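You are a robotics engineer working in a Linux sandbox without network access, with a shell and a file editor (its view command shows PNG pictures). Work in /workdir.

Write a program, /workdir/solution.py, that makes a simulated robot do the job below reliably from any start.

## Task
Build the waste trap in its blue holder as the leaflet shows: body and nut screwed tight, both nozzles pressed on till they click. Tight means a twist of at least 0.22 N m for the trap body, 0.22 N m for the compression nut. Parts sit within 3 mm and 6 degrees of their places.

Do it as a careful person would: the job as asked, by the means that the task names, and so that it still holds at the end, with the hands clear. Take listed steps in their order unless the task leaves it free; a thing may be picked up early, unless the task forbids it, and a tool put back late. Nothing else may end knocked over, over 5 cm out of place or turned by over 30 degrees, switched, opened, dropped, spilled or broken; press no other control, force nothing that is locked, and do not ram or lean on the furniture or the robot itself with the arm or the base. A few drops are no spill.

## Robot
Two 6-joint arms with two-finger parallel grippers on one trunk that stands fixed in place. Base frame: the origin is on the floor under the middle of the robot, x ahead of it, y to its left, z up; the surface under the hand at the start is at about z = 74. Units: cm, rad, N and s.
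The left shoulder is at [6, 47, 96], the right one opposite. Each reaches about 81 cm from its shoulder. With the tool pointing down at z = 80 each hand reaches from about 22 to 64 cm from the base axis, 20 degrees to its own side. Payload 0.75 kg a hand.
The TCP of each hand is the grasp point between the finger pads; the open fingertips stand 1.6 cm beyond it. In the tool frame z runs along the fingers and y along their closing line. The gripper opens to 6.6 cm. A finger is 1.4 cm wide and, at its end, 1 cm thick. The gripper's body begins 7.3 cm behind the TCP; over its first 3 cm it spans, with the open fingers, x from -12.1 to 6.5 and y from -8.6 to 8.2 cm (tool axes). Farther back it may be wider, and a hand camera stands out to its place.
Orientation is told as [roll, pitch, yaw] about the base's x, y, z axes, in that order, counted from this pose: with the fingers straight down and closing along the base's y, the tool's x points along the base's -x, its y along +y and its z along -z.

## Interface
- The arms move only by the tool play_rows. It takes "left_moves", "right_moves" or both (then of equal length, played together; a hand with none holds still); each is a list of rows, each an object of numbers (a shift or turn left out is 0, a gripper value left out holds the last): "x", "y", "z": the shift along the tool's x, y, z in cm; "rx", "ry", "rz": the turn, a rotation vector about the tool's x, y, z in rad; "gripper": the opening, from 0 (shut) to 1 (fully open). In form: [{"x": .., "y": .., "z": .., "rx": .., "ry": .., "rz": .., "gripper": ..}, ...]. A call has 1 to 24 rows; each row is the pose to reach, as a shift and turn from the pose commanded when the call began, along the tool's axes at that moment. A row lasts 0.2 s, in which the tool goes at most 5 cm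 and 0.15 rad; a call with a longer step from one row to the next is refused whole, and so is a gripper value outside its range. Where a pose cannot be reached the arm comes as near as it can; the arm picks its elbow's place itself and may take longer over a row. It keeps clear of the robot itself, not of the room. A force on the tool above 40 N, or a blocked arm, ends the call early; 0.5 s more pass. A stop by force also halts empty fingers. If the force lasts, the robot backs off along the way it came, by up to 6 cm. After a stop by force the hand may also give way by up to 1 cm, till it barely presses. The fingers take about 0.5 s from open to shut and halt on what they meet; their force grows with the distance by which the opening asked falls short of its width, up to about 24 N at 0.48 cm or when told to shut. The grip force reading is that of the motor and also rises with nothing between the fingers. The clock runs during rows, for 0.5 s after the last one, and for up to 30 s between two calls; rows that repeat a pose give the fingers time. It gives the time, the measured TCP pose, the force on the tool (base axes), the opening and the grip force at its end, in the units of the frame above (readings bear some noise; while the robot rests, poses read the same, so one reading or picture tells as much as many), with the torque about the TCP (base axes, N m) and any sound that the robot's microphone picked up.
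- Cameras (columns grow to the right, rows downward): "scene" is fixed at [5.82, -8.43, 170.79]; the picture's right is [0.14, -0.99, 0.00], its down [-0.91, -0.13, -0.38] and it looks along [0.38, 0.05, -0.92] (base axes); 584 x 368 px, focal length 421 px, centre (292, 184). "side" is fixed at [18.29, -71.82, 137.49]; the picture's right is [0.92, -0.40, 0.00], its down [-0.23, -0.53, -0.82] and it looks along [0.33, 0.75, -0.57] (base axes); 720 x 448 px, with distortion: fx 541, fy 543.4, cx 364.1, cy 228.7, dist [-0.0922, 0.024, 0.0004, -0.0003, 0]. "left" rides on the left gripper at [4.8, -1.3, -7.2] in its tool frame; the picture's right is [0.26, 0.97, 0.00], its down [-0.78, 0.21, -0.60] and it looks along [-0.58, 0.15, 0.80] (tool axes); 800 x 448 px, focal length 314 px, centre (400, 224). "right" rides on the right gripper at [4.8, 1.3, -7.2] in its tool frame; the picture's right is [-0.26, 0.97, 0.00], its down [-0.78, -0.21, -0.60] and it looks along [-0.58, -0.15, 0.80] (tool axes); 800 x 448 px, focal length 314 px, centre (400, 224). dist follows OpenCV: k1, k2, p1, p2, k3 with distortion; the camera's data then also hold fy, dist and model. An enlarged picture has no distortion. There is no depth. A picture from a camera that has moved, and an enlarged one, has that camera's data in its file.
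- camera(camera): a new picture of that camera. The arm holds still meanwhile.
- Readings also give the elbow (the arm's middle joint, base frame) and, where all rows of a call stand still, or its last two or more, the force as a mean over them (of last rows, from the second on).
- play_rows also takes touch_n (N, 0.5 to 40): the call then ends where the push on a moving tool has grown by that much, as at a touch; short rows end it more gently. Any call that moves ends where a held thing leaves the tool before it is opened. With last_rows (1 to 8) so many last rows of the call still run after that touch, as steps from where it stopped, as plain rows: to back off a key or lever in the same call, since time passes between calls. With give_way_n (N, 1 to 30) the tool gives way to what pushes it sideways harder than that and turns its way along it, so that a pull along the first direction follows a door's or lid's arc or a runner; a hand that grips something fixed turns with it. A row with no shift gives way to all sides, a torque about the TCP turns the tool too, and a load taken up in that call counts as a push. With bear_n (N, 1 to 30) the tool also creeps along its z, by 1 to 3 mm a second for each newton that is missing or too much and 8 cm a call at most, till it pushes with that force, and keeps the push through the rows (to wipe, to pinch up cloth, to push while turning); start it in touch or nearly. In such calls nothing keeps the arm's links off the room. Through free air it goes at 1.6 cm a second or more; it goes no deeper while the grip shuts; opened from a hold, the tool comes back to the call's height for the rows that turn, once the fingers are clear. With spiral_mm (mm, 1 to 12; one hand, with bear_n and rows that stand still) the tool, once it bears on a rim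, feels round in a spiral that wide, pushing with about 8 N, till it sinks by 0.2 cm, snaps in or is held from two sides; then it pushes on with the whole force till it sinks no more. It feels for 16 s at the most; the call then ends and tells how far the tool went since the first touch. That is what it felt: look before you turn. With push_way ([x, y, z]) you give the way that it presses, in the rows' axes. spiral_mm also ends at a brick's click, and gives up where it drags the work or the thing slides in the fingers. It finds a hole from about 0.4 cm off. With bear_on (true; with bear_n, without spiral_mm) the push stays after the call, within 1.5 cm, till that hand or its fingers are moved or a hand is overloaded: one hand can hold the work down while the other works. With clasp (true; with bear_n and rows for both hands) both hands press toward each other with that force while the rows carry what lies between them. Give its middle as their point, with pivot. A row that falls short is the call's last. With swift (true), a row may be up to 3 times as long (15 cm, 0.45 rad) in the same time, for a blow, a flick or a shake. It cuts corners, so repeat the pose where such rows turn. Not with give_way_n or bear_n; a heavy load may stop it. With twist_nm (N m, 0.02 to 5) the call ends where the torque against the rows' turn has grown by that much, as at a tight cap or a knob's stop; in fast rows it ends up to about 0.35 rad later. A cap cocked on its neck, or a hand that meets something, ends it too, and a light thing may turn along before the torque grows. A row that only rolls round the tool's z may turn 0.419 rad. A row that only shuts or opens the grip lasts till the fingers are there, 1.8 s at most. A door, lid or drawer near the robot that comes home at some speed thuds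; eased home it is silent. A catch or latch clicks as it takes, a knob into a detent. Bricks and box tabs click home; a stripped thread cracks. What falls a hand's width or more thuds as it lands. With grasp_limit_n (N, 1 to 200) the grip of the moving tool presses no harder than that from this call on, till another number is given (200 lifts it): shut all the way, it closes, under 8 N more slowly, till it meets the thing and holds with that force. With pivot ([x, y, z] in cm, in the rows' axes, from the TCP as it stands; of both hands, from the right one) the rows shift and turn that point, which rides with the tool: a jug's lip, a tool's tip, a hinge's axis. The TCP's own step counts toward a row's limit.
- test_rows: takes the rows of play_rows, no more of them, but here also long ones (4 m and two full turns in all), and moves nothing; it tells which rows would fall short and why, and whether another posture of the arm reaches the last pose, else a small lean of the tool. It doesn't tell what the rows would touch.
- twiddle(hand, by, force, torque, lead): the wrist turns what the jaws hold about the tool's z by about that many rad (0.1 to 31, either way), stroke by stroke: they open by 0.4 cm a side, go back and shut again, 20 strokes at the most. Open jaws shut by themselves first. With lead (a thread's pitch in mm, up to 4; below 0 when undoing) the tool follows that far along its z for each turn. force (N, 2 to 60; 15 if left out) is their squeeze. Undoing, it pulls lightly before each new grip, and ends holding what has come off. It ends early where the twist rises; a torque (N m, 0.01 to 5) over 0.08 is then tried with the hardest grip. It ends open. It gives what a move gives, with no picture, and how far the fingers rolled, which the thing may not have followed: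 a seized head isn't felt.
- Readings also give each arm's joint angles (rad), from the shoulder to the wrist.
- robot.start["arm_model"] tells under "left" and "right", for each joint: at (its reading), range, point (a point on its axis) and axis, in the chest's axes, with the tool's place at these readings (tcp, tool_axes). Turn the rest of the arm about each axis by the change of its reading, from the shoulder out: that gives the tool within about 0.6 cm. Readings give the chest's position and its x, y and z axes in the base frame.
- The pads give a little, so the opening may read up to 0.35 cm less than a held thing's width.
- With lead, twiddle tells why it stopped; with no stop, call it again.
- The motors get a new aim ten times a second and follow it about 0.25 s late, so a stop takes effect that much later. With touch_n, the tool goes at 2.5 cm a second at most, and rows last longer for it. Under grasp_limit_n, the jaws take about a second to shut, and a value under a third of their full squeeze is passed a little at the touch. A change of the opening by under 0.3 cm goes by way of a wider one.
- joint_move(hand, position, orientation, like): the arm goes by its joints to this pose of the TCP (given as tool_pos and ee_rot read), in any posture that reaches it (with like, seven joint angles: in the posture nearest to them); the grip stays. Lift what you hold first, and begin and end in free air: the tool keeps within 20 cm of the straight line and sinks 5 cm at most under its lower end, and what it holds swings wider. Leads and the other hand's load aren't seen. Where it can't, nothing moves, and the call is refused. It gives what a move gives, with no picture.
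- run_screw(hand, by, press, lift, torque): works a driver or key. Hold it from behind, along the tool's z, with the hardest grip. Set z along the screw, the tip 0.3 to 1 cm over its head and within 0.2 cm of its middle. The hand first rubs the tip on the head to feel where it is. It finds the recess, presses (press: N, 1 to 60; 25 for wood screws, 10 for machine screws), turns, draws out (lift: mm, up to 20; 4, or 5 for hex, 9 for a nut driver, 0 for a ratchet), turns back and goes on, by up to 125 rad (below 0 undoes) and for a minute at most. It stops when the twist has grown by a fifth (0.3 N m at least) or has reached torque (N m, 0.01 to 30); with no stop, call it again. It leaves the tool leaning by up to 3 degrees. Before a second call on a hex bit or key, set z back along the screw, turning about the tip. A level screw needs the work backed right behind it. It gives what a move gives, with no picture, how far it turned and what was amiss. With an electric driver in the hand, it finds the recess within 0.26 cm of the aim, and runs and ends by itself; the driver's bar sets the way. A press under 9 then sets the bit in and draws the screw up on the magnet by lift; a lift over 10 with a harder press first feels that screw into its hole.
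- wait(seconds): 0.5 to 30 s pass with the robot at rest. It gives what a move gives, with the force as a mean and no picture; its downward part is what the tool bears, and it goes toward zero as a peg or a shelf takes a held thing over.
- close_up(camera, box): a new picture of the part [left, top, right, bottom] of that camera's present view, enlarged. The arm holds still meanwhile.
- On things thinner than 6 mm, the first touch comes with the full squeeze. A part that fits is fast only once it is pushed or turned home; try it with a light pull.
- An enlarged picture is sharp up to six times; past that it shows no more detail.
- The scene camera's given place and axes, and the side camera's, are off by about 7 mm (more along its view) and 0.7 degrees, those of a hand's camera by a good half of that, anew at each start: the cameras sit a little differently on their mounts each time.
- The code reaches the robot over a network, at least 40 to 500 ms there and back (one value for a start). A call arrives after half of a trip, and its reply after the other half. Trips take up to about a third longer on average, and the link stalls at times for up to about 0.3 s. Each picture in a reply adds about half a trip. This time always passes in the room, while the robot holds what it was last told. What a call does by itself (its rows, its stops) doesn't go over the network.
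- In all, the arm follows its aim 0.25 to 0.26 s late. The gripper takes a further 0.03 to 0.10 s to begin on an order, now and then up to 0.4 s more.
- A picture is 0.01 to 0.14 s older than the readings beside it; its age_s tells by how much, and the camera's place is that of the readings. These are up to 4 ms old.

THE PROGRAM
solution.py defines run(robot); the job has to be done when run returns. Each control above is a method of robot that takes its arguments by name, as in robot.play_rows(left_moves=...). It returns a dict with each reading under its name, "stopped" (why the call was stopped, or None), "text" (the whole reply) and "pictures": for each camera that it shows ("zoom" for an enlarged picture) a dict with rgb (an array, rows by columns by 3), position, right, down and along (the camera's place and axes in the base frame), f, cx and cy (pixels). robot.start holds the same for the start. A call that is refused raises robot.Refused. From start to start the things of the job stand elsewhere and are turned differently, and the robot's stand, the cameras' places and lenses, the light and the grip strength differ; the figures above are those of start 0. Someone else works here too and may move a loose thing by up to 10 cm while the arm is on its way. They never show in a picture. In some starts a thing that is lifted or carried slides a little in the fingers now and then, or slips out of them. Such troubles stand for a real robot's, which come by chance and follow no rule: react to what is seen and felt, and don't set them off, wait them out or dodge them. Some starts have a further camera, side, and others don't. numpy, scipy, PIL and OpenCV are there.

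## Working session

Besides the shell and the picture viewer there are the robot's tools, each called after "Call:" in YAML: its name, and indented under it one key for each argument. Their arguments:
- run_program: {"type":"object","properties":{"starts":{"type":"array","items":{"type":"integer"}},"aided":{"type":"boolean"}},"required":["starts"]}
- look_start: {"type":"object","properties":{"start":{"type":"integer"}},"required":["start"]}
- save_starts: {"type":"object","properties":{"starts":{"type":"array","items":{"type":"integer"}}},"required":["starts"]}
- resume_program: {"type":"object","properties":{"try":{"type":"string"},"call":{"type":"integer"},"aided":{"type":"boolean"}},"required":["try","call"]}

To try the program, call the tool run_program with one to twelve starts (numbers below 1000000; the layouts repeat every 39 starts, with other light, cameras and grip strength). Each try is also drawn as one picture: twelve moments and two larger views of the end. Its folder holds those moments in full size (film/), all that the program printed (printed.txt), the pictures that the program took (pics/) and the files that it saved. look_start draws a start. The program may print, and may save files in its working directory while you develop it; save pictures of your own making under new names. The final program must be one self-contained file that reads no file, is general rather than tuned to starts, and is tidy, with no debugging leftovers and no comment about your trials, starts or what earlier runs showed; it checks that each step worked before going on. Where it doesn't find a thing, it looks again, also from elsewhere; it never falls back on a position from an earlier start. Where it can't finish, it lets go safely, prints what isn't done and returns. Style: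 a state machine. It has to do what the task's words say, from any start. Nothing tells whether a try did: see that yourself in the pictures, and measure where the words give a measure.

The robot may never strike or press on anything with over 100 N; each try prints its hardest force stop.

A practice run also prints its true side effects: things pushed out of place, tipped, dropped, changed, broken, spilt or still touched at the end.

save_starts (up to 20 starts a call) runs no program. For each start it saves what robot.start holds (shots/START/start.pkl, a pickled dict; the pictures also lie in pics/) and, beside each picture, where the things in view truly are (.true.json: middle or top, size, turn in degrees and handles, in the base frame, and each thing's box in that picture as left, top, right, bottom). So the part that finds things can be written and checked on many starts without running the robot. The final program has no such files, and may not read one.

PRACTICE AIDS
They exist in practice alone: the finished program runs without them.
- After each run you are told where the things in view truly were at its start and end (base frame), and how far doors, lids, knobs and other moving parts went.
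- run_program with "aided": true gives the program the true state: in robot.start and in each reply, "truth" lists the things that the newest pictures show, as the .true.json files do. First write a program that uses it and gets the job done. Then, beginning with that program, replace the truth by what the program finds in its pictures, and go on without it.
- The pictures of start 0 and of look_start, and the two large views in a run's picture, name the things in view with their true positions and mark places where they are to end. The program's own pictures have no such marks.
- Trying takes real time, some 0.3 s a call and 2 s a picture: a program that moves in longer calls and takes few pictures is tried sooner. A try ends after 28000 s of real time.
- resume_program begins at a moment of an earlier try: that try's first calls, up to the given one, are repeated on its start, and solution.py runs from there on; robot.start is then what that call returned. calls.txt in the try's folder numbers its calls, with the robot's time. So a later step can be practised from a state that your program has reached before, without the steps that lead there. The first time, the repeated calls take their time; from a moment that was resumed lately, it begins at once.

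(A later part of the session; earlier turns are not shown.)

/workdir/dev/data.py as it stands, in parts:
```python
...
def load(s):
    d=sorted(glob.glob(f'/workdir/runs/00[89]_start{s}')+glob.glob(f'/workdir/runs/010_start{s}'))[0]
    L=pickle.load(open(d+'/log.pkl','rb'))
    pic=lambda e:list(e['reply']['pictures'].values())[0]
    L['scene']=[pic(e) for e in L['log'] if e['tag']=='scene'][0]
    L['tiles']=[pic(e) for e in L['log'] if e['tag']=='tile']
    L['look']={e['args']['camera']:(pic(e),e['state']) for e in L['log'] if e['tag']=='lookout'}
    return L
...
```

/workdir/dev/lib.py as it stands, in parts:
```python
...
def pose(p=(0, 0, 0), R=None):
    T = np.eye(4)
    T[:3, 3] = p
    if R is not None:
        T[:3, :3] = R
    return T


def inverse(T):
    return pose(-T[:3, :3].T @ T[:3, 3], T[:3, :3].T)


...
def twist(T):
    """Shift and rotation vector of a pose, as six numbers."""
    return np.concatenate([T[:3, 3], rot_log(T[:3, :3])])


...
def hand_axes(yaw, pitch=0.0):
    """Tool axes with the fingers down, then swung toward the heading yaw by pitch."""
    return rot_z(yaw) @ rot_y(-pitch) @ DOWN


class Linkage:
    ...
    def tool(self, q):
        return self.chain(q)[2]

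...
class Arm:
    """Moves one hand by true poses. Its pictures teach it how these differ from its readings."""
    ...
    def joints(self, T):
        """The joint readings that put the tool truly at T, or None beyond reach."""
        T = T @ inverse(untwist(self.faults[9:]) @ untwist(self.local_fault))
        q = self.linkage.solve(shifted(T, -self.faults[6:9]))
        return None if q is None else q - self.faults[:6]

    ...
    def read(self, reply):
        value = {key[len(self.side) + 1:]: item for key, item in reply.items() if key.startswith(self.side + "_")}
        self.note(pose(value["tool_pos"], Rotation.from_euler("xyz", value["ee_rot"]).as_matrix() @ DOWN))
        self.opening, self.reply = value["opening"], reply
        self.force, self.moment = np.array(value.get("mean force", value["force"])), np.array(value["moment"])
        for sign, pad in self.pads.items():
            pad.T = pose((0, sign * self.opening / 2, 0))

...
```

```bash
cd /workdir; cat dev/p5_find.py; cat /tmp/j.py; cat dev/data.py dev/tr.py dev/viz.py dev/mont.py
```

```text
# ---------------------------------------------------------------- finding things in pictures

# The turn after which a thing looks the same again; round things have none.
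PERIOD = {"holder": np.pi, "board": 2 * np.pi, "leaflet": 2 * np.pi, "bottom": np.pi / 3, "body": 2 * np.pi,
          "pipe": np.pi}
FURNITURE = ("holder", "board", "leaflet")
RINGS = ("seal", "cone", "washer")


class Thing(Frame):
    """One thing of the job: loose on the table, riding in a hand, or built in."""

    def __init__(self, name, T, parents=()):
        self.name, self.link = name, Link(T)
        super().__init__(*parents, self.link, solid=SHAPES[name])
        self.paint = self.solid.pieces[0].paint

    def hang(self, parents):
        """Makes the thing ride with other links from now on, where it is."""
        self.link = Link(inverse(Frame(*parents).T) @ self.T)
        self.links = (*parents, self.link)

    @property
    def middle(self):
        return carry(self.T, self.solid.middle)

    def doubt(self, across, height, tilt, turn):
        """Sets how far a fit may move the thing from where it is now believed to be."""
        if lean(self.T) > 0.1:
            across = height = max(across, height)
            tilt = turn = max(tilt, turn)
        self.link.believe([across, across, height, tilt, tilt, turn if self.name in PERIOD else 1e-3])


def attitudes(name):
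    """The orientations in which a thing may rest, each with a handicap for being unusual."""
    if name in FURNITURE:
        turns = np.arange(-0.24, 0.25, 0.06)
        return [(rot_z(a + b), 0.0) for a in turns for b in ((0, np.pi) if name == "board" else (0,))]
    upright = [rot_z(a) for a in np.arange(0, PERIOD.get(name, 0.1), np.pi / 12)]
    tilts = [] if name in RINGS else [0.9, np.pi / 2] if name == "pipe" else [np.pi / 2]
    fallen = [rot_z(a) @ rot_x(tilt) for tilt in tilts for a in np.arange(20) * np.pi / 10]
    inverted = [] if name in ("seal", "catcher") else [R @ rot_x(np.pi) for R in upright]
    return [(R, 0.0) for R in upright] + [(R, 0.08) for R in fallen] + [(R, 0.15) for R in inverted]


def support_height(points, room):
    """The height of the table, or of the board or holder on it, under each point."""
    heights = np.full(len(points), TABLE)
    for thing in room:
        if thing.name in ("holder", "board"):
            local = carry(inverse(thing.T), points)
            for piece in thing.solid.pieces:
                low, high = piece.corners.min(axis=0), piece.corners.max(axis=0)
                over = ((local[:, :2] > low[:2]) & (local[:, :2] < high[:2])).all(axis=1)
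                heights[over] = np.maximum(heights[over], TABLE + high[2])
    return heights


def dropped(name, T, room=()):
    """The pose T moved up or down till the thing rests on what is under it."""
    points = carry(T, SHAPES[name].corners)
    return shifted(T, UP * (support_height(points, room) - points[:, 2]).max())


def cover(view, things):
    """The pixels that the things hide."""
    hidden = np.zeros(view.size[::-1], np.uint8)
    for thing in things:
        for piece in thing.solid.pieces:
            pixels = view.project(carry(thing.T, piece.corners)).clip(-1e4, 1e4)
            cv2.fillConvexPoly(hidden, cv2.convexHull(pixels.round().astype(np.int32)), 1)
    return hidden


def spots(view, image, solid, low, high):
    """Places over a stretch of the table where the image shows a blot of the solid's size, best first."""
    blur = 0.35 * np.prod(np.ptp(solid.corners, axis=0)[:2]) ** 0.5
    step, margin = blur / 5, 3 * blur
    x, y = np.meshgrid(*(np.arange(a - margin, b + margin, step) for a, b in zip(low, high)))
    grid = np.stack([x, y, np.full(x.shape, TABLE + solid.middle[2])], axis=-1)
    pixels = view.project(grid)
    seen = lookup(image, pixels)[..., 0] * view.holds(pixels, 0)
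    blot = cv2.GaussianBlur(seen, (0, 0), 5) - 0.7 * cv2.GaussianBlur(seen, (0, 0), 12)
    peak = (blot == ndimage.maximum_filter(blot, 11)) & (blot > 0.02)
    peak &= ((grid[..., :2] > low) & (grid[..., :2] < high)).all(axis=-1)
    return grid[peak][np.argsort(-blot[peak])]


def grain(image, floor):
    """The direction of an image's edges as a doubled angle, of full length where they are clear."""
    dx, dy = (cv2.Sobel(np.float32(image), -1, *way, scale=0.25).reshape(*image.shape[:2], -1)
              for way in ((1, 0), (0, 1)))
    power = (dx * dx + dy * dy).sum(axis=2) + floor ** 2
    return (dx * dx - dy * dy).sum(axis=2) / power, 2 * (dx * dy).sum(axis=2) / power


def matches(view, image, name, spot):
    """Scores the thing's silhouette in each attitude near a spot: (score, handicap, pose), best first."""
    solid, eye = SHAPES[name], view.camera.T[:3, 3]
    step = np.clip(solid.radius / 20, 0.1, 0.5)
    half, slack = int(solid.radius / step) + 4, int(0.7 * solid.radius / step) + 2
    grid = np.mgrid[-half - slack:half + slack + 1, -half - slack:half + slack + 1].transpose(1, 2, 0)
    grid = spot + step * grid @ swing(UP, spot - eye).T[:2]
    pixels = view.project(grid)
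    seen, edges = lookup(image, pixels)[..., 0] * view.holds(pixels, 0), grain(lookup(view.rgb, pixels), 25)
    rays, found = unit(grid[slack:-slack, slack:-slack] - eye).reshape(-1, 3), []
    for R, handicap in attitudes(name):
        T = pose(spot - R @ solid.middle, R)
        inside = np.uint8(cast([(solid, T)], eye, rays)[3] == 0).reshape(2 * half + 1, -1)
        around, rim = cv2.dilate(inside, np.ones((7, 7), np.uint8)) - inside, grain(inside, 0.3)
        kernels = [inside / inside.sum() - around / around.sum(), *(rim / np.hypot(*rim).sum())]
        score = sum(cv2.matchTemplate(layer, np.float32(kernel), cv2.TM_CCORR)
                    for layer, kernel in zip([seen, *edges], kernels)) / 2
        row, column = np.unravel_index(score.argmax(), score.shape)
        ray = grid[row + half, column + half] - eye
        place = eye + ray * (carry(dropped(name, T), solid.middle)[2] - eye[2]) / ray[2]
        found.append((score.max() - handicap, handicap, pose(place - R @ solid.middle, R)))
    return sorted(found, key=lambda match: -match[0])


def agreement(views, thing, room):
    """From 0 to 1: how much of the thing's outline the views bear out. Also how many points show."""
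    weights = [np.zeros(0)]
    for view in views:
        if len(outline := Outline(view, thing, room, 4.0)):
            outline.search(3)
            weights.append(outline.misfit(2.5)[1])
    weights = np.concatenate(weights)
    return weights.sum() / (len(weights) + 3), len(weights)


def seat(view, name, T, room):
    """A thing fitted to the view from a rough pose, resting on what lies under it."""
    ray = carry(T, SHAPES[name].middle) - view.camera.T[:3, 3]
    if name not in FURNITURE:
        T = shifted(T, ray * (dropped(name, T, room)[2, 3] - T[2, 3]) / ray[2])
    thing = Thing(name, T)
    thing.doubt(2.0, *((0.01, 0.001) if name in FURNITURE else (0.2, 0.02)), 0.15)
    widest = max(0.12 * thing.solid.radius * view.f / np.linalg.norm(ray), 5)
    fit([view], [thing], room + [thing], np.geomspace(widest, 2, 3 if widest < 8 else 5), [thing.link])
    return thing


def find(view, name, low, high, room, places=6):
    """The likeliest thing of that name over a stretch of the table, and its merit from 0 to 1."""
    solid, best = SHAPES[name], (0.0, None)
    paint = solid.pieces[0].paint
    image = view.map(paint) * (1 - cover(view, [thing for thing in room if thing.paint == paint]))
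    middle = np.array([*np.add(low, high) / 2, TABLE + solid.middle[2]])
    for spot in [middle] if name in ("board", "leaflet") else spots(view, image, solid, low, high)[:places]:
        tried = []
        for score, handicap, T in matches(view, image, name, spot):
            if len(tried) == 3 or score < max(best[0] - 0.2, 0.1):
                break
            if not any(T[:3, 2] @ R[:, 2] > 0.8 and (name != "board" or T[:3, 0] @ R[:, 0] > 0) for R in tried):
                tried.append(T[:3, :3])
                thing = seat(view, name, T, room)
                merit = (score + agreement([view], thing, room + [thing])[0] - handicap) / 2
                best = max(best, (merit, thing), key=lambda result: result[0])
        if best[0] > 0.62:
            break
    return best


def mosaic(whole, tiles):
    """A picture enlarged, with sharp tiles laid into it at its own brightness."""
    zoom = round(tiles[0]["f"] / whole["f"])
    rgb = cv2.resize(np.float32(whole["rgb"]), None, fx=zoom, fy=zoom, interpolation=cv2.INTER_LINEAR)
    joined = dict(whole, rgb=rgb, **{key: zoom * whole[key] for key in ("f", "cx", "cy")})
    for tile in tiles:
        k = joined["f"] / tile["f"]
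        onto = np.array([[k, 0, joined["cx"] - 0.5 - k * (tile["cx"] - 0.5)],
                         [0, k, joined["cy"] - 0.5 - k * (tile["cy"] - 0.5)]])
        laid = cv2.warpAffine(np.float32(tile["rgb"]), onto, rgb.shape[1::-1], borderValue=(-1e6,) * 3)
        there = laid[..., 0] >= 0
        rgb[there] = laid[there] * np.median((rgb[there] + 1) / (laid[there] + 1))
    return joined


def mat_colour(picture, camera, points):
    """The colour of the brown mat in a picture, from points that mostly lie on it."""
    view = View(picture, camera)
    pixels = view.project(points)
    colours = lookup(view.rgb, pixels[view.holds(pixels)])
    light, tint, _ = shades(colours).T
    return np.median(colours[(light > 4.1) & (tint > 0.03) & (tint < 0.2)], axis=0)


def spread_points(low, high, gap):
    return np.array([(x, y, TABLE) for x in np.arange(low[0], high[0], gap)
                     for y in np.arange(low[1], high[1], gap)])


import sys,pickle,time; sys.path.insert(0,'/workdir/dev')
from tr import *; from data import load; from mont import mont; from viz import draw
np.set_printoptions(linewidth=200,suppress=True,precision=2)
ims=[]
for s in map(int,sys.argv[1:]):
    L=load(s); T=all_truth(L); t0=time.time()
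    hub=min([t for t in T if t['name']=='white jet'],key=lambda t:t['centre'][1])['centre']; H=np.array([hub[0]+7.8,hub[1]-33.4,74])
    pic=mosaic(L['scene'],L['tiles']); l=Link(camera_pose(pic),[.7]*3+[.012]*3); cam=Frame(l)
    v=View(pic,cam,MAT_COLOUR/mat_colour(pic,cam,spread_points((33,-14),(55,18),.7)))
    room=[]; out=f'{s}: '
    m,h=find(v,'holder',(26,-25),(60,25),room); room.append(h); c=h.T[:2,3]; off=h.T[:3,3]-H; out+=f'holder {m:.2f} {off[:2]} '
    for n in 'board leaflet pipe body bottom nut nozzle nozzle catcher seal cone washer valve valve'.split():
        lo,hi=(c+[-14,-40],c+[29,40]) if n!='leaflet' else (c+[24,-20],c+[46,20])
        m,t=find(v,n,lo,hi,room)
        if m<.45 and SHAPES[n].pieces[0].paint==WHITE and n!='leaflet':
            m2,t2=find(v,n,lo,hi,[r for r in room if r.name!='leaflet'],14); out+=f'[{m:.2f}>{m2:.2f}]'
            if m2>m: m,t=m2,t2
        if t is None: out+=f'{n} NONE '; continue
        room.append(t); out+=f'{n[:3]} {m:.2f}'
        if n!='leaflet':
            tt=[u for u in T if NAME.get(u['name'])==n]
            if tt:
                u=min(tt,key=lambda u:np.linalg.norm(u['centre']-t.middle+off)); e=t.middle-off-u['centre']
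                out+=f'/{np.linalg.norm(e):.1f}'+('!!' if np.linalg.norm(e)>1.2 else '')
                if abs(np.degrees(lean(t.T))-u['tilt'])>5: out+=f"(T{np.degrees(lean(t.T)):.0f}vs{u['tilt']})"
        out+=' '
    print(out,f'{time.time()-t0:.0f}s',flush=True)
    im=draw(v,room,spacing=4); px=v.project(np.array([(c[0]+a,c[1]+b,74) for a in(-16,50) for b in(-40,40)])); lo=px.min(0).clip(0).astype(int); hi=px.max(0).astype(int)
    im=im[lo[1]:hi[1],lo[0]:hi[0]]; im=np.rot90(im).copy() if im.shape[0]>im.shape[1] else im; cv2.imwrite(f'/tmp/det{s}.png',cv2.resize(im,None,fx=760/im.shape[1],fy=760/im.shape[1],interpolation=cv2.INTER_AREA))
import pickle,glob,numpy as np,cv2
def load(s):
    d=sorted(glob.glob(f'/workdir/runs/00[89]_start{s}')+glob.glob(f'/workdir/runs/010_start{s}'))[0]
    L=pickle.load(open(d+'/log.pkl','rb'))
    pic=lambda e:list(e['reply']['pictures'].values())[0]
    L['scene']=[pic(e) for e in L['log'] if e['tag']=='scene'][0]
    L['tiles']=[pic(e) for e in L['log'] if e['tag']=='tile']
    L['look']={e['args']['camera']:(pic(e),e['state']) for e in L['log'] if e['tag']=='lookout'}
    return L
def mosaic(whole,tiles,zoom=3):
    rgb=cv2.resize(whole['rgb'],None,fx=zoom,fy=zoom,interpolation=cv2.INTER_CUBIC)
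    out=dict(whole,rgb=rgb,f=whole['f']*zoom,cx=whole['cx']*zoom,cy=whole['cy']*zoom)
    for t in tiles:
        k=out['f']/t['f']
        M=np.array([[k,0,out['cx']-.5-k*(t['cx']-.5)],[0,k,out['cy']-.5-k*(t['cy']-.5)]])
        cv2.warpAffine(t['rgb'],M,rgb.shape[1::-1],rgb,cv2.INTER_LINEAR,cv2.BORDER_TRANSPARENT)
    return out
# truth helpers (dev)
from lib import *
NAME={'trap bottom':'bottom','crumb catcher':'catcher','large seal':'seal','cone washer':'cone','inlet pipe':'pipe','check valve':'valve','inlet washer':'washer','trap body':'body','compression nut':'nut','hose nozzle':'nozzle','parts board':'board'}
def all_truth(L):
    T={}
    for r in [L['start']]+[e['reply'] for e in L['log']]:
        for t in r.get('truth',[]): T[t['name'],tuple(np.round(t['centre']))]=t
    return list(T.values())
def rpyT(st,h): return pose(st[h+'_tool_pos'],Rotation.from_euler('xyz',st[h+'_ee_rot']).as_matrix()@DOWN)
def mk(name,*links):
    f=Frame(*links,solid=SHAPES[name]); f.name=name; return f
def fingers(tool,op): 
    return [Frame(*tool,Link(pose((0,s*op/2,0))),solid=FINGERS[s]) for s in(1,-1)]
def truth_room(T,sxy=.04):
    room=[]
    for t in T:
        n=NAME.get(t['name'])
        if not n or t['tilt']>2: continue
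        c=np.array(t['centre']); yaw=np.radians(t['yaw'])
        if n in('board','bottom'): yaw+=np.pi/2
        R=rot_z(yaw); p=np.array([c[0],c[1],t['foot_top_z'][0]])
        if n=='body': p-=R@[1.55,0,0]
        room.append(mk(n,Link(pose(p,R),[sxy,sxy,.002 if n!='seal' else .05,1e-4,1e-4,.02])))
    return room
EYE={h:pose([4.82,-1.28*s,-7.2],Rotation.from_matrix([[.256*s,-.775,-.578],[.9667,.2055*s,.1527*s],[0,-.5977,.8017]]).as_matrix()) for h,s in(('left',1),('right',-1))}
from lib import *
def draw(view,room,things=None,scale=1,spacing=3.0,color=(0,255,255),outs=None):
    im=np.clip(view.rgb[:,:,::-1],0,255).astype(np.uint8).copy()
    im=cv2.resize(im,None,fx=scale,fy=scale,interpolation=cv2.INTER_CUBIC)
    for t in things or room:
        o=Outline(view,t,room,spacing)
        for p in o.pixels:
            q=((p+.5)*scale-.5).round().astype(int)
            im[q[1],q[0]]=color
            if scale>=1: im[q[1]:q[1]+2,q[0]:q[0]+2]=color
    return im
import sys, numpy as np, cv2
def mont(ims,cols,scale=1.0,out='/tmp/m.png'):
    ims=[cv2.imread(i) if isinstance(i,str) else i for i in ims]
    ims=[cv2.resize(i,None,fx=scale,fy=scale,interpolation=cv2.INTER_AREA) if scale!=1 else i for i in ims]
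    H=max(i.shape[0] for i in ims);W=max(i.shape[1] for i in ims)
    rows=(len(ims)+cols-1)//cols
    M=np.zeros((rows*H,cols*W,3),np.uint8)
    for k,i in enumerate(ims): M[k//cols*H:k//cols*H+i.shape[0],k%cols*W:k%cols*W+i.shape[1]]=i
    cv2.imwrite(out,M)
if __name__=='__main__': mont(sys.argv[3:],int(sys.argv[1]),float(sys.argv[2]))
```

```bash
cd /workdir; cat dev/e6.py; cat dev/mk.sh; ls runs | tail -30; ls shots/0
```

```text
def run(robot):
    np.set_printoptions(precision=2,suppress=True,linewidth=200)
    rng=np.random.default_rng(0)
    for side,s in(('right',-1),('left',1)):
        a=Arm(robot,side)
        for k in range(5):
            p=np.array([rng.uniform(35,50),s*rng.uniform(5,20),rng.uniform(92,98)]); T=pose(p,hand_axes(a.linkage.bearing(p)+rng.uniform(-1,1),rng.uniform(0.1,.45)))
            q=a.joints(T)
            if q is None or not a.linkage.allows(q,.1): continue
            a.sweep(q); out=f'{side} sweep {a.miss(T,(0,0,2))}'
            for i in range(6):
                if a.settle(T,(0,0,2),tries=1): break
                out+=f' {a.miss(T,(0,0,2))}'
            print(out); out='   down'
            for d,pace in((-2,.5),(-.6,.2),(-.4,.2),(3,1)):
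                T=shifted(T,d*UP); a.move(T,pace); out+=f' {a.miss(T,(0,0,2))}'
            print(out)
        a.sweep(a.home)
#!/bin/bash
cd /workdir/dev; cat p[0-9]*.py > lib.py
001_start0
003_start8
004_start8
005_start8
007_start8
008_start0
008_start1
008_start12
008_start14
008_start15
008_start19
008_start20
008_start21
008_start22
008_start23
008_start6
008_start9
009_start1
009_start14
pics
start.pkl
```

View /workdir/start0/pics/000_scene.png

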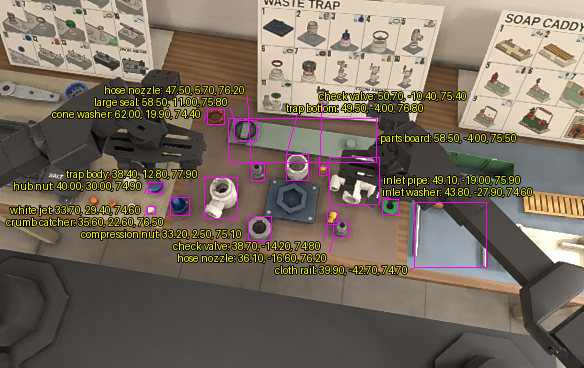

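```bash
cd /workdir; cat > dev/e7.py <<'EOF'
import pickle
def run(robot):
    rng=np.random.default_rng(int(abs(robot.start['left_tool_pos'][0])*100))
    arms={s:Arm(robot,s) for s in('left','right')}
    c={s:a.q.copy() for s,a in arms.items()}; log=[]
    def go(paths,tag):
        n=len(paths['left'])
        for f in range(0,n,24):
            kw={}
            for s,a in arms.items():
                o=inverse(a.linkage.tool(c[s])); kw[s+'_moves']=[dict(zip(("x","y","z","rx","ry","rz"),twist(o@a.linkage.tool(q)).tolist())) for q in paths[s][f:f+24]]
                c[s]=paths[s][f:f+24][-1].copy()
            r=robot.play_rows(**kw)
        for s,a in arms.items():
            a.read(r); log.append((s,tag,n,c[s].copy(),a.q.copy(),r['time'],a.force.copy()))
    for k in range(4):
        tg={}
        for s,a in arms.items():
            sg=1 if s=='left' else -1
            b=-sg*rng.uniform(.1,.45); r=[38,48,54,58][k]
            p=a.linkage.shoulder+[r*np.cos(b),r*np.sin(b),0]; p[0]=min(p[0],60); p[2]=rng.uniform(88,94)
            tg[s]=a.joints(pose(p,hand_axes(b+rng.uniform(-1,1),rng.uniform(0.0,.3))))
        go({s:[c[s]+(tg[s]-c[s])*t for t in np.linspace(0,1,25)[1:]] for s in arms},'big')
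        D=np.array([.002,.005,.005,.003,.003,.002])
        for rep in range(3):
          for sg in(1,-1):
            for i in range(9):
                st={s:sg*D*np.array([1,1,-1,1,1,1])*[1,.5,2][rep]*(1 if i>1 or rep!=1 else 4) for s in arms}
                go({s:[c[s]+st[s]] for s in arms},f'r{rep}')
    pickle.dump(log,open('fr.pkl','wb'))
EOF
sh dev/mk.sh; cat dev/lib.py dev/e7.py > solution.py
```

```text
(no output)
```

Call:
run_program:
  starts: [1,14,9]

```text
start 1: the program ran to its end; ended at 210 s after 220 calls; force stops 0; side effects: none; picture: runs/010_start1/film.png
truly, at the start (base frame, cm): trap bottom middle [33.1, 22.4, 76.8], turned 54.0 degrees; crumb catcher middle [35.5, 13.6, 76.5], turned 151.0 degrees; large seal middle [53.8, 20.0, 75.8], turned -92.0 degrees; cone washer middle [57.6, 7.1, 75.1], turned -74.0 degrees; inlet pipe middle [56.3, -8.3, 80.5], turned 102.0 degrees; check valve middle [62.0, -19.5, 75.4], turned -99.0 degrees; check valve middle [45.0, -9.6, 75.4], turned -78.0 degrees; inlet washer middle [42.4, 14.9, 74.6], turned -69.0 degrees; trap body middle [28.6, 4.0, 77.9], turned 42.0 degrees; compression nut middle [36.7, -17.3, 75.1], turned 74.0 degrees; hose nozzle middle [55.1, -20.7, 76.2], turned 85.0 degrees; hose nozzle middle [32.2, -24.6, 76.2], turned -152.0 degrees; hub nut middle [35.0, 35.0, 74.9], turned -90.0 degrees; bearing washer middle [43.0, 35.8, 75.7], turned -90.0 degrees; white jet middle [28.7, 34.4, 74.6], turned -90.0 degrees; pump cover middle [35.0, 41.3, 74.8], turned -90.0 degrees
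truly, at the end (base frame, cm): trap bottom middle [33.1, 22.4, 76.8], turned 54.0 degrees; crumb catcher middle [35.5, 13.6, 76.5], turned 151.0 degrees; large seal middle [53.8, 20.0, 75.8], turned -92.0 degrees; cone washer middle [57.6, 7.1, 75.1], turned -74.0 degrees; inlet pipe middle [56.3, -8.3, 80.5], turned 102.0 degrees; check valve middle [62.0, -19.5, 75.4], turned -99.0 degrees; check valve middle [45.0, -9.6, 75.4], turned -78.0 degrees; inlet washer middle [42.4, 14.9, 74.6], turned -69.0 degrees; trap body middle [28.6, 4.0, 77.9], turned 42.0 degrees; compression nut middle [36.7, -17.3, 75.1], turned 74.0 degrees; hose nozzle middle [55.1, -20.7, 76.2], turned 85.0 degrees; hose nozzle middle [32.2, -24.6, 76.2], turned -152.0 degrees; caddy frame middle [50.5, -41.0, 77.0], turned -93.0 degrees; salt cap middle [53.0, 41.0, 75.0], turned -90.0 degrees; coarse filter middle [54.0, 50.5, 76.8], turned -90.0 degrees; bearing washer middle [43.0, 35.8, 75.7], turned -90.0 degrees

start 14: the program ran to its end; ended at 228 s after 220 calls; force stops 0; side effects: none; picture: runs/010_start14/film.png
truly, at the start (base frame, cm): trap bottom middle [51.1, -5.0, 76.8], turned -46.0 degrees; crumb catcher middle [61.5, 42.4, 76.5], turned 79.0 degrees; large seal middle [63.3, 23.7, 75.8], turned -90.0 degrees; cone washer middle [65.6, -11.0, 75.0], turned 36.0 degrees; inlet pipe middle [57.1, 3.5, 79.7], turned 6.0 degrees; check valve middle [36.6, 17.0, 75.4], turned 41.0 degrees; check valve middle [37.7, 13.2, 75.4], turned 122.0 degrees; inlet washer middle [41.9, 28.2, 74.6], turned -160.0 degrees; trap body middle [52.4, 35.9, 77.9], turned 104.0 degrees; compression nut middle [40.4, -11.9, 75.1], turned -79.0 degrees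; hose nozzle middle [55.3, -15.7, 76.2], turned 14.0 degrees; hose nozzle middle [37.0, 3.1, 76.2], turned 145.0 degrees; cloth rail middle [44.9, -27.7, 74.7], turned -90.0 degrees; parts board middle [63.3, 8.7, 75.5], turned -90.0 degrees; caddy frame middle [60.5, -31.0, 77.0], turned -93.0 degrees; white jet middle [38.7, 44.4, 74.6], turned -90.0 degrees
truly, at the end (base frame, cm): trap bottom middle [51.1, -5.0, 76.8], turned -46.0 degrees; crumb catcher middle [61.5, 42.4, 76.5], turned 79.0 degrees; large seal middle [63.3, 23.7, 75.8], turned -90.0 degrees; cone washer middle [65.6, -11.0, 75.0], turned 36.0 degrees; inlet pipe middle [57.1, 3.5, 79.7], turned 6.0 degrees; check valve middle [36.6, 17.0, 75.4], turned 41.0 degrees; check valve middle [37.7, 13.2, 75.4], turned 122.0 degrees; inlet washer middle [41.9, 28.2, 74.6], turned -160.0 degrees; trap body middle [52.4, 35.9, 77.9], turned 104.0 degrees; compression nut middle [40.4, -11.9, 75.1], turned -79.0 degrees; hose nozzle middle [55.3, -15.7, 76.2], turned 14.0 degrees; hose nozzle middle [37.0, 3.1, 76.2], turned 145.0 degrees; caddy frame middle [60.5, -31.0, 77.0], turned -93.0 degrees; cloth rail middle [44.9, -27.7, 74.7], turned -90.0 degrees; bearing washer middle [53.0, 45.8, 75.7], turned -90.0 degrees; leaflet middle [79.5, 22.1, 87.3], turned -87.0 degrees

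start 9: the program ran to its end; ended at 253 s after 220 calls; force stops 0; side effects: none; picture: runs/010_start9/film.png
truly, at the start (base frame, cm): trap bottom middle [36.2, 21.3, 76.8], turned -161.0 degrees; crumb catcher middle [49.0, 34.2, 76.5], turned 162.0 degrees; large seal middle [56.7, 21.6, 75.8], turned -87.0 degrees; cone washer middle [42.5, -6.2, 74.4], turned 16.0 degrees; inlet pipe middle [55.1, -11.0, 80.5], turned -161.0 degrees; check valve middle [33.3, -11.9, 75.4], turned 131.0 degrees; check valve middle [38.5, -13.4, 75.4], turned -99.0 degrees; inlet washer middle [52.9, 4.3, 75.0], turned -33.0 degrees; trap body middle [45.8, 23.9, 77.9], turned -72.0 degrees; compression nut middle [32.3, 9.3, 75.1], turned 178.0 degrees; hose nozzle middle [65.4, 15.3, 76.2], turned -171.0 degrees; hose nozzle middle [33.9, -3.8, 76.2], turned 112.0 degrees; white jet middle [33.7, 39.4, 74.6], turned -90.0 degrees; hub nut middle [40.0, 40.0, 74.9], turned -90.0 degrees; parts board middle [57.4, 6.7, 75.5], turned -87.0 degrees; bearing washer middle [48.0, 40.8, 75.7], turned -90.0 degrees
truly, at the end (base frame, cm): trap bottom middle [36.2, 21.3, 76.8], turned -161.0 degrees; crumb catcher middle [49.0, 34.2, 76.5], turned 162.0 degrees; large seal middle [56.7, 21.6, 75.8], turned -87.0 degrees; cone washer middle [42.5, -6.2, 74.4], turned 16.0 degrees; inlet pipe middle [55.1, -11.0, 80.5], turned -161.0 degrees; check valve middle [33.3, -11.9, 75.4], turned 131.0 degrees; check valve middle [38.5, -13.4, 75.4], turned -99.0 degrees; inlet washer middle [52.9, 4.3, 75.0], turned -33.0 degrees; trap body middle [45.8, 23.9, 77.9], turned -72.0 degrees; compression nut middle [32.3, 9.3, 75.1], turned 178.0 degrees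; hose nozzle middle [65.4, 15.3, 76.2], turned -171.0 degrees; hose nozzle middle [33.9, -3.8, 76.2], turned 112.0 degrees; caddy frame middle [55.5, -36.0, 77.0], turned -93.0 degrees; cloth rail middle [39.9, -32.7, 74.7], turned -90.0 degrees; parts board middle [57.4, 6.7, 75.5], turned -87.0 degrees; bearing washer middle [48.0, 40.8, 75.7], turned -90.0 degrees
```

```bash
cd /workdir; sed -i "s/runs\/00\[89\]_start{s}')+glob.glob(f'\/workdir\/runs\/010_start{s}')/runs\/008_start{s}')/" dev/data.py; cat > /tmp/f.py <<'EOF'
import pickle,numpy as np
np.set_printoptions(linewidth=220,suppress=True,precision=1)
for s in(1,14,9):
    L=pickle.load(open(f'/workdir/runs/010_start{s}/fr.pkl','rb'))
    for side in('left','right'):
        E=[e for e in L if e[0]==side]; c=np.array([e[3] for e in E]); q=np.array([e[4] for e in E]); lead=(c-q)*1e3
        print(s,side)
        for k in range(4):
            b=k*55; l=lead[b:b+55]
            # end of the rep2 sweeps
            p=l[1+36+6:1+36+9].mean(0); m=l[1+45+6:1+45+9].mean(0); sg=np.array([1,1,-1,1,1,1])
            print('  q',np.round(q[b],2),'half',(p-m)/2*sg,'mid',(p+m)/2)
L=pickle.load(open(f'/workdir/runs/010_start1/fr.pkl','rb'))
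E=[e for e in L if e[0]=='left']; c=np.array([e[3] for e in E]); q=np.array([e[4] for e in E])
for j in range(6):
    print('joint',j); 
    print(' dc',np.diff(c[110:165,j])*1e3); print(' dq',np.diff(q[110:165,j])*1e3)
EOF
python3 /tmp/f.py
```

```text
1 left
  q [ 0.2  0.1  1.9 -0.   1.1  0.4] half [ 2.6 13.1  7.1  4.   1.1  3.5] mid [ -0.4  -6.8   2.7 -10.8  -1.8   4.8]
  q [ 0.4  0.4  1.5 -0.1  1.1  0.5] half [ 4.  15.9 11.6  3.2  5.7  3.8] mid [ 1.8 -6.5  0.4 -7.6 -1.5  5.1]
  q [ 0.1  0.6  1.1  0.1  1.3 -1. ] half [ 2.2 21.1 12.   2.7  4.4 -0.9] mid [  2.  -15.9   4.5 -11.8  -4.8   3. ]
  q [ 0.2  0.5  1.3 -0.1  1.1  0.3] half [ 3.5 18.4 11.3  2.7  5.1  4.4] mid [ -0.  -10.8   0.7 -12.2  -4.    2. ]
1 right
  q [ 0.2  0.1  2.  -0.3  0.9  1. ] half [ 2.4 11.8 11.7  4.7  7.   1.1] mid [  0.6  -5.3   0.  -15.6   1.4   8. ]
  q [0.4 0.5 1.4 0.  1.3 0.3] half [ 4.  16.  11.6 -0.   5.   4.6] mid [  0.2 -10.5   4.2  -6.   -3.8  -0.1]
  q [ 0.4  0.7  1.1 -0.   1.4  0.6] half [ 1.8 15.8  7.8  3.8  2.5  2.2] mid [ -0.6 -16.2  10.1  -7.4  -7.8   1.9]
  q [ 0.2  0.6  1.2 -0.2  1.2  1.1] half [ 1.6 14.9  7.2  4.7  2.4  0.9] mid [  1.2 -16.6   8.6 -14.9  -4.7   4.5]
14 left
  q [ 0.2  0.2  2.   0.   0.9 -0.2] half [ 2.9 12.7  8.9  3.2  5.5  0.9] mid [  3.3  -4.7  -4.9 -19.9   2.9  12.7]
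  q [ 0.2  0.4  1.5 -0.   1.1  0.3] half [ 2.1 14.2  8.   5.6  3.6 -0. ] mid [  2.6  -9.3  -3.1 -18.1   1.    8.6]
  q [ 0.1  0.5  1.3  0.1  1.1 -0.6] half [ 1.2 16.7  9.8  5.4  5.7 -1.4] mid [  2.8 -14.9   3.3 -16.7  -5.8   6.9]
  q [ 0.3  0.7  1.1 -0.1  1.2  0.7] half [ 2.4 16.6  9.5  4.1  5.   1.4] mid [  2.2 -14.2   3.9 -15.3  -4.4   5.6]
14 right
  q [ 0.3  0.2  2.   0.2  0.9 -1.1] half [ 1.9 11.2  8.2  2.9  2.2  2.7] mid [  1.5  -4.1  -2.  -13.6  -2.6   9.5]
  q [ 0.1  0.4  1.6  0.1  1.  -0.3] half [ 0.5 13.5  8.1  5.3  2.  -0.5] mid [ -1.1  -8.9  -1.7 -13.4  -3.4   3.4]
  q [ 0.4  0.7  1.1 -0.   1.4  0.3] half [ 1.8 17.   9.1  3.3  2.9  3.4] mid [  1.  -13.    4.3  -9.   -5.1   2.7]
  q [0.3 0.8 0.8 0.  1.5 0. ] half [ 1.5 14.7  3.5  3.3 -0.8  3.3] mid [  0.8 -16.4   7.6  -9.7  -6.6  -0.4]
9 left
  q [ 0.4  0.   2.   0.1  0.8 -0.3] half [ 0.1 11.4  7.8  5.9  4.6 -4.5] mid [ 1.6 -2.8  0.6 -6.7 -2.8  5.8]
  q [ 0.1  0.3  1.6 -0.   0.9  0.1] half [ 1.8 13.6  7.1  4.6  4.  -0.6] mid [  1.6  -7.5  -0.1 -13.3  -1.8   9.6]
  q [ 0.3  0.6  1.2 -0.1  1.2  0.5] half [ 2.3 15.5  5.7  3.1  1.2  1.2] mid [  2.  -10.1   3.   -8.4  -3.5   3. ]
  q [ 0.4  0.7  1.1  0.1  1.1 -0.5] half [ 2.7 14.5  1.7  5.1 -0.8 -0.2] mid [  1.2 -14.8  11.   -5.1  -8.9   1.1]
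9 right
  q [ 0.4  0.2  1.9  0.   1.1 -0.5] half [ 2.5 13.7  9.4  3.7  2.8  2.2] mid [  4.3  -5.    1.1 -15.1  -2.3   9.6]
  q [ 0.3  0.4  1.5 -0.1  1.1  0.4] half [ 2.5 16.   9.8  4.2  2.5  3.1] mid [  3.4  -5.4  -5.3 -16.3   0.6   8.9]
  q [ 0.4  0.7  1.1  0.   1.4 -0.7] half [ 1.3 17.7  9.   4.5  4.3  2.1] mid [  1.7  -8.7  -0.8 -11.7  -1.8   3.1]
  q [ 0.3  0.8  0.9 -0.   1.4  0.4] half [ 2.  17.5  8.6  1.8  4.2  4.2] mid [  2.5 -12.2  -1.7 -15.4  -0.7   3.2]
joint 0
 dc [ 2.  2.  2.  2.  2.  2.  2.  2.  2. -2. -2. -2. -2. -2. -2. -2. -2. -2.  4.  4.  1.  1.  1.  1.  1.  1.  1. -4. -4. -1. -1. -1. -1. -1. -1. -1.  4.  4.  4.  4.  4.  4.  4.  4.  4. -4. -4. -4. -4. -4. -4. -4. -4. -4.]
 dq [-0.8  0.2  0.3  1.8  0.5  3.8  1.9  3.4  0.2 -1.  -0.2 -0.4 -2.  -0.7 -0.1 -4.6 -2.5 -0.5 -0.6  3.1  3.6  0.1  1.1 -0.5  1.2  2.2  1.9 -0.4 -5.2  0.3 -2.1 -0.2 -2.7  0.3 -0.2 -2.9 -0.1  2.9  2.9  3.2  8.9  0.7  4.4
  7.3  1.8  0.7 -1.8 -4.3 -4.2 -5.2 -3.5 -6.4 -1.  -5.6]
joint 1
 dc [  5.    5.    5.    5.    5.    5.    5.    5.    5.   -5.   -5.   -5.   -5.   -5.   -5.   -5.   -5.   -5.   10.   10.    2.5   2.5   2.5   2.5   2.5   2.5   2.5 -10.  -10.   -2.5  -2.5  -2.5  -2.5  -2.5  -2.5  -2.5
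  10.   10.   10.   10.   10.   10.   10.   10.   10.  -10.  -10.  -10.  -10.  -10.  -10.  -10.  -10.  -10. ]
 dq [  7.    3.7   5.6   4.5   6.    0.2   8.8   1.8   7.5   2.2   0.5  -0.8   0.2   0.8  -5.2  -0.6  -2.8  -3.    0.4   0.4  -0.9   0.9   0.4   0.1  -0.9   0.9   1.8   0.6   0.7  -0.    0.2  -0.5  -0.5  -3.8  -0.8  -0.8
  -0.8   0.7   0.1   9.8   4.9   7.   10.5  15.    8.   -0.   -2.3   0.8  -3.4  -9.3  -7.7 -10.3  -6.2  -5.7]
joint 2
 dc [ -5.   -5.   -5.   -5.   -5.   -5.   -5.   -5.   -5.    5.    5.    5.    5.    5.    5.    5.    5.    5.  -10.  -10.   -2.5  -2.5  -2.5  -2.5  -2.5  -2.5  -2.5  10.   10.    2.5   2.5   2.5   2.5   2.5   2.5   2.5
 -10.  -10.  -10.  -10.  -10.  -10.  -10.  -10.  -10.   10.   10.   10.   10.   10.   10.   10.   10.   10. ]
 dq [-11.5  -1.6  -6.6  -3.2  -7.4   0.1  -9.    0.6  -8.5  -2.4  -0.8   7.8   3.8   9.7   4.7  -0.4   1.5   3.3  -1.3  -3.9   0.9  -1.7  -2.   -1.3  -8.   -4.6   1.2  -1.    4.5   6.2   3.4   0.8   2.4   5.7   1.7   0.6
  -4.2  -2.1 -10.  -12.4  -5.6  -3.8  -9.3 -19.2  -8.3   2.1  12.3   5.5   7.8   6.4   6.2  13.2   7.   -0.5]
joint 3
 dc [ 3.   3.   3.   3.   3.   3.   3.   3.   3.  -3.  -3.  -3.  -3.  -3.  -3.  -3.  -3.  -3.   6.   6.   1.5  1.5  1.5  1.5  1.5  1.5  1.5 -6.  -6.  -1.5 -1.5 -1.5 -1.5 -1.5 -1.5 -1.5  6.   6.   6.   6.   6.   6.   6.
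  6.   6.  -6.  -6.  -6.  -6.  -6.  -6.  -6.  -6.  -6. ]
 dq [  3.9   8.7   0.3   1.1   8.2   0.2   0.6   1.    9.3   2.6  -2.7 -10.9   1.4  -5.5  -0.6  -0.5  -3.2  -2.6   1.1   5.   -0.2   1.7   1.5   1.7   1.3  -0.8  -0.    0.1   0.1  -8.6   0.4   0.   -0.4  -3.4   0.    1.9
  -0.8   5.2   4.7   8.9  -0.6  11.4   8.6   0.1   9.4  -2.8  -7.4  -6.7  -3.1  -5.1  -5.   -3.5 -11.7  -4.4]
joint 4
 dc [ 3.   3.   3.   3.   3.   3.   3.   3.   3.  -3.  -3.  -3.  -3.  -3.  -3.  -3.  -3.  -3.   6.   6.   1.5  1.5  1.5  1.5  1.5  1.5  1.5 -6.  -6.  -1.5 -1.5 -1.5 -1.5 -1.5 -1.5 -1.5  6.   6.   6.   6.   6.   6.   6.
  6.   6.  -6.  -6.  -6.  -6.  -6.  -6.  -6.  -6.  -6. ]
 dq [ 6.8  1.5  3.3  0.1  6.  -1.8  9.7 -1.2  5.3 -4.9  0.1 -1.4 -2.  -6.1 -3.9  4.1 -2.9 -3.9  2.7  1.7 -0.4 -0.3  3.7  0.2  7.5  2.5 -3.2  0.8 -5.4 -2.6 -3.  -0.3  1.2 -7.  -0.9 -0.5  7.5 -0.2  6.4  6.3  6.2  2.   4.7
 12.   4.5 -2.6 -9.8 -3.2 -4.8 -3.1 -4.9 -7.4 -6.8  0.4]
joint 5
 dc [ 2.  2.  2.  2.  2.  2.  2.  2.  2. -2. -2. -2. -2. -2. -2. -2. -2. -2.  4.  4.  1.  1.  1.  1.  1.  1.  1. -4. -4. -1. -1. -1. -1. -1. -1. -1.  4.  4.  4.  4.  4.  4.  4.  4.  4. -4. -4. -4. -4. -4. -4. -4. -4. -4.]
 dq [-1.1 -0.3 -0.6  1.3  2.6  0.7  4.9  2.7  0.1 -1.7 -1.4 -1.5 -2.9 -2.7  0.  -2.2 -4.5 -2.9 -0.7  4.2  2.6 -0.3  2.  -0.8  2.2  2.9  1.4 -2.4  1.   0.7 -4.6 -0.2 -2.8  1.9 -0.3 -3.4  1.8  1.7  1.   4.3 11.2 -0.6  6.
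  9.3 -0.4  1.  -3.6 -2.4 -5.1 -6.5 -5.1 -8.  -2.  -4.6]
```

```bash
cd /workdir; head -12 runs/008_start0/calls.txt; ls runs/008_start0 runs/008_start0/pics | head -40; python3 - <<'EOF'
import pickle
L=pickle.load(open('/workdir/runs/008_start0/log.pkl','rb'))
for e in L['log'][:3]+L['log'][-3:]:
    print(e['tag'],{k:v for k,v in e['reply'].items() if k not in('pictures','truth')})
print(L['start'].keys())
print(L['start']['truth'][:3])
EOF
```

```text
1 2.3 s play_rows
2 4.4 s play_rows
3 4.5 s camera
4 4.8 s close_up
5 5.1 s close_up
6 5.3 s close_up
7 5.6 s close_up
8 7.7 s play_rows
9 7.9 s camera
10 10.0 s play_rows
11 12.1 s play_rows
12 12.2 s camera
runs/008_start0:
calls.txt
film
film.png
log.pkl
pics
printed.txt
solution.py

runs/008_start0/pics:
000_left.json
000_left.png
000_right.json
000_right.png
000_scene.json
000_scene.png
000_side.json
000_side.png
003_scene.json
003_scene.png
004_zoom.json
004_zoom.png
005_zoom.json
005_zoom.png
006_zoom.json
006_zoom.png
007_zoom.json
007_zoom.png
009_left.json
009_left.png
013_right.json
013_right.png
 {'stopped': None, 'text': "time: 2.3\nleft_tool_pos: [24.04, 45.07, 105.85]\nleft_ee_rot: [-0.011, -0.002, 0.0]\nleft_force: [7.4, -1.5, 4.2]\nleft_moment: [0.1, -0.27, 0.01]\nleft_opening: 6.62\nleft_grip_force: 0.0\nleft_joint angles: [0.094, -0.593, 0.0, 2.11, 0.01, 1.623, 0.094]\nleft_elbow: [-5.71, 47.99, 124.34]\nright_tool_pos: [36.64, -19.98, 99.34]\nright_ee_rot: [-0.011, 0.009, 0.003]\nright_force: [1.2, 1.4, 0.0]\nright_moment: [0.01, 0.05, -0.05]\nright_opening: 6.61\nright_grip_force: 0.0\nright_joint angles: [0.724, 0.192, 0.0, 1.546, -0.002, 1.417, 0.719]\nright_elbow: [14.77, -39.18, 124.41]\nleft joints allow a turn about the tool's z of: [3.142, -2.967]\nchest position: [-0.01, -0.0, 96.0]\nchest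 axes: [[1.0, 0.0, 0.0], [0.0, 1.0, 0.0], [0.0, 0.0, 1.0]]", 'time': 2.3, 'left_tool_pos': [24.04, 45.07, 105.85], 'left_ee_rot': [-0.011, -0.002, 0.0], 'left_force': [7.4, -1.5, 4.2], 'left_moment': [0.1, -0.27, 0.01], 'left_opening': 6.62, 'left_grip_force': 0.0, 'left_joint angles': [0.094, -0.593, 0.0, 2.11, 0.01, 1.623, 0.094], 'left_elbow': [-5.71, 47.99, 124.34], 'right_tool_pos': [36.64, -19.98, 99.34], 'right_ee_rot': [-0.011, 0.009, 0.003], 'right_force': [1.2, 1.4, 0.0], 'right_moment': [0.01, 0.05, -0.05], 'right_opening': 6.61, 'right_grip_force': 0.0, 'right_joint angles': [0.724, 0.192, 0.0, 1.546, -0.002, 1.417, 0.719], 'right_elbow': [14.77, -39.18, 124.41], "left joints allow a turn about the tool's z of": [3.142, -2.967], 'chest position': [-0.01, -0.0, 96.0], 'chest axes': [[1.0, 0.0, 0.0], [0.0, 1.0, 0.0], [0.0, 0.0, 1.0]]}
 {'stopped': None, 'text': "time: 4.4\nleft_tool_pos: [23.99, 45.1, 105.87]\nleft_ee_rot: [-0.014, -0.003, 0.0]\nleft_force: [4.3, -0.5, 4.5]\nleft_moment: [0.06, -0.15, -0.02]\nleft_opening: 6.62\nleft_grip_force: 0.1\nleft_joint angles: [0.089, -0.597, 0.0, 2.112, 0.014, 1.623, 0.091]\nleft_elbow: [-5.75, 48.28, 124.37]\nright_tool_pos: [24.16, -44.95, 106.12]\nright_ee_rot: [0.007, -0.012, -0.002]\nright_force: [4.4, 0.8, 3.2]\nright_moment: [-0.06, -0.28, 0.02]\nright_opening: 6.61\nright_grip_force: 0.0\nright_joint angles: [0.106, -0.595, 0.0, 2.103, 0.007, 1.623, 0.106]\nright_elbow: [-5.99, -48.26, 124.35]\nright joints allow a turn about the tool's z of: [2.967, -3.142]\nchest position: [-0.01, -0.0, 96.0]\nchest axes: [[1.0, 0.0, 0.0], [0.0, 1.0, 0.0], [0.0, 0.0, 1.0]]", 'time': 4.4, 'left_tool_pos': [23.99, 45.1, 105.87], 'left_ee_rot': [-0.014, -0.003, 0.0], 'left_force': [4.3, -0.5, 4.5], 'left_moment': [0.06, -0.15,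 -0.02], 'left_opening': 6.62, 'left_grip_force': 0.1, 'left_joint angles': [0.089, -0.597, 0.0, 2.112, 0.014, 1.623, 0.091], 'left_elbow': [-5.75, 48.28, 124.37], 'right_tool_pos': [24.16, -44.95, 106.12], 'right_ee_rot': [0.007, -0.012, -0.002], 'right_force': [4.4, 0.8, 3.2], 'right_moment': [-0.06, -0.28, 0.02], 'right_opening': 6.61, 'right_grip_force': 0.0, 'right_joint angles': [0.106, -0.595, 0.0, 2.103, 0.007, 1.623, 0.106], 'right_elbow': [-5.99, -48.26, 124.35], "right joints allow a turn about the tool's z of": [2.967, -3.142], 'chest position': [-0.01, -0.0, 96.0], 'chest axes': [[1.0, 0.0, 0.0], [0.0, 1.0, 0.0], [0.0, 0.0, 1.0]]}
scene {'stopped': None, 'text': 'taken', 'taken': ''}
 {'stopped': None, 'text': "time: 10.0\nleft_tool_pos: [23.83, 44.72, 105.61]\nleft_ee_rot: [-0.016, 0.007, -0.001]\nleft_force: [1.2, 0.9, -5.3]\nleft_moment: [-0.12, -0.23, 0.03]\nleft_opening: 6.62\nleft_grip_force: 0.0\nleft_joint angles: [0.108, -0.595, 0.0, 2.119, 0.017, 1.623, 0.106]\nleft_elbow: [-5.81, 48.21, 124.0]\nright_tool_pos: [24.02, -45.03, 106.11]\nright_ee_rot: [0.009, -0.007, -0.002]\nright_force: [4.7, 1.5, 1.1]\nright_moment: [-0.03, -0.26, -0.02]\nright_opening: 6.61\nright_grip_force: 0.0\nright_joint angles: [0.101, -0.599, 0.0, 2.105, 0.007, 1.628, 0.103]\nright_elbow: [-5.78, -48.22, 124.02]\nleft joints allow a turn about the tool's z of: [3.142, -2.967]\nchest position: [-0.01, -0.0, 96.0]\nchest axes: [[1.0, 0.0, 0.0], [0.0, 1.0, 0.0], [0.0, 0.0, 1.0]]", 'time': 10.0, 'left_tool_pos': [23.83, 44.72, 105.61], 'left_ee_rot': [-0.016, 0.007, -0.001], 'left_force': [1.2, 0.9, -5.3], 'left_moment': [-0.12, -0.23, 0.03], 'left_opening': 6.62, 'left_grip_force': 0.0, 'left_joint angles': [0.108, -0.595, 0.0, 2.119, 0.017, 1.623, 0.106], 'left_elbow': [-5.81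, 48.21, 124.0], 'right_tool_pos': [24.02, -45.03, 106.11], 'right_ee_rot': [0.009, -0.007, -0.002], 'right_force': [4.7, 1.5, 1.1], 'right_moment': [-0.03, -0.26, -0.02], 'right_opening': 6.61, 'right_grip_force': 0.0, 'right_joint angles': [0.101, -0.599, 0.0, 2.105, 0.007, 1.628, 0.103], 'right_elbow': [-5.78, -48.22, 124.02], "left joints allow a turn about the tool's z of": [3.142, -2.967], 'chest position': [-0.01, -0.0, 96.0], 'chest axes': [[1.0, 0.0, 0.0], [0.0, 1.0, 0.0], [0.0, 0.0, 1.0]]}
 {'stopped': None, 'text': "time: 12.1\nleft_tool_pos: [23.82, 44.74, 105.65]\nleft_ee_rot: [-0.016, 0.005, -0.002]\nleft_force: [3.0, -0.8, -4.6]\nleft_moment: [-0.11, -0.26, 0.02]\nleft_opening: 6.62\nleft_grip_force: 0.1\nleft_joint angles: [0.108, -0.595, 0.0, 2.117, 0.017, 1.625, 0.106]\nleft_elbow: [-5.81, 48.21, 124.0]\nright_tool_pos: [28.79, -24.2, 102.07]\nright_ee_rot: [-0.002, -0.326, 0.782]\nright_force: [-4.1, -5.2, -2.8]\nright_moment: [-0.18, 0.16, 0.03]\nright_opening: 6.61\nright_grip_force: 0.0\nright_joint angles: [0.787, -0.316, 0.0, 2.066, -0.003, 1.066, 0.005]\nright_elbow: [3.14, -49.94, 126.44]\nright joints allow a turn about the tool's z of: [2.967, -2.967]\nchest position: [-0.01, -0.0, 96.0]\nchest axes: [[1.0, 0.0, 0.0], [0.0, 1.0, 0.0], [0.0, 0.0, 1.0]]", 'time': 12.1, 'left_tool_pos': [23.82, 44.74, 105.65], 'left_ee_rot': [-0.016, 0.005, -0.002], 'left_force': [3.0, -0.8, -4.6], 'left_moment': [-0.11, -0.26, 0.02], 'left_opening': 6.62, 'left_grip_force': 0.1, 'left_joint angles': [0.108, -0.595, 0.0, 2.117, 0.017, 1.625, 0.106], 'left_elbow': [-5.81, 48.21, 124.0], 'right_tool_pos': [28.79, -24.2, 102.07], 'right_ee_rot': [-0.002, -0.326, 0.782], 'right_force': [-4.1, -5.2, -2.8], 'right_moment': [-0.18, 0.16, 0.03], 'right_opening': 6.61, 'right_grip_force':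 0.0, 'right_joint angles': [0.787, -0.316, 0.0, 2.066, -0.003, 1.066, 0.005], 'right_elbow': [3.14, -49.94, 126.44], "right joints allow a turn about the tool's z of": [2.967, -2.967], 'chest position': [-0.01, -0.0, 96.0], 'chest axes': [[1.0, 0.0, 0.0], [0.0, 1.0, 0.0], [0.0, 0.0, 1.0]]}
lookout {'stopped': None, 'text': 'taken', 'taken': ''}
dict_keys(['stopped', 'text', 'time', 'left_tool_pos', 'left_ee_rot', 'left_force', 'left_moment', 'left_opening', 'left_grip_force', 'left_joint angles', 'left_elbow', 'right_tool_pos', 'right_ee_rot', 'right_force', 'right_moment', 'right_opening', 'right_grip_force', 'right_joint angles', 'right_elbow', 'chest position', 'chest axes', 'truth', 'pictures', 'arm_model'])
[{'name': 'trap bottom', 'centre': [49.5, -4.0, 76.8], 'size': [5.6, 5.6, 5.6], 'yaw': -172.0, 'tilt': 0, 'foot_top_z': [74.0, 79.6]}, {'name': 'crumb catcher', 'centre': [35.6, 22.6, 76.5], 'size': [4.0, 4.0, 5.0], 'yaw': 2.0, 'tilt': 0, 'foot_top_z': [74.0, 79.0]}, {'name': 'large seal', 'centre': [58.5, 11.0, 75.8], 'size': [5.8, 5.8, 0.5], 'yaw': -90.0, 'tilt': 0, 'foot_top_z': [75.6, 76.1]}]
```

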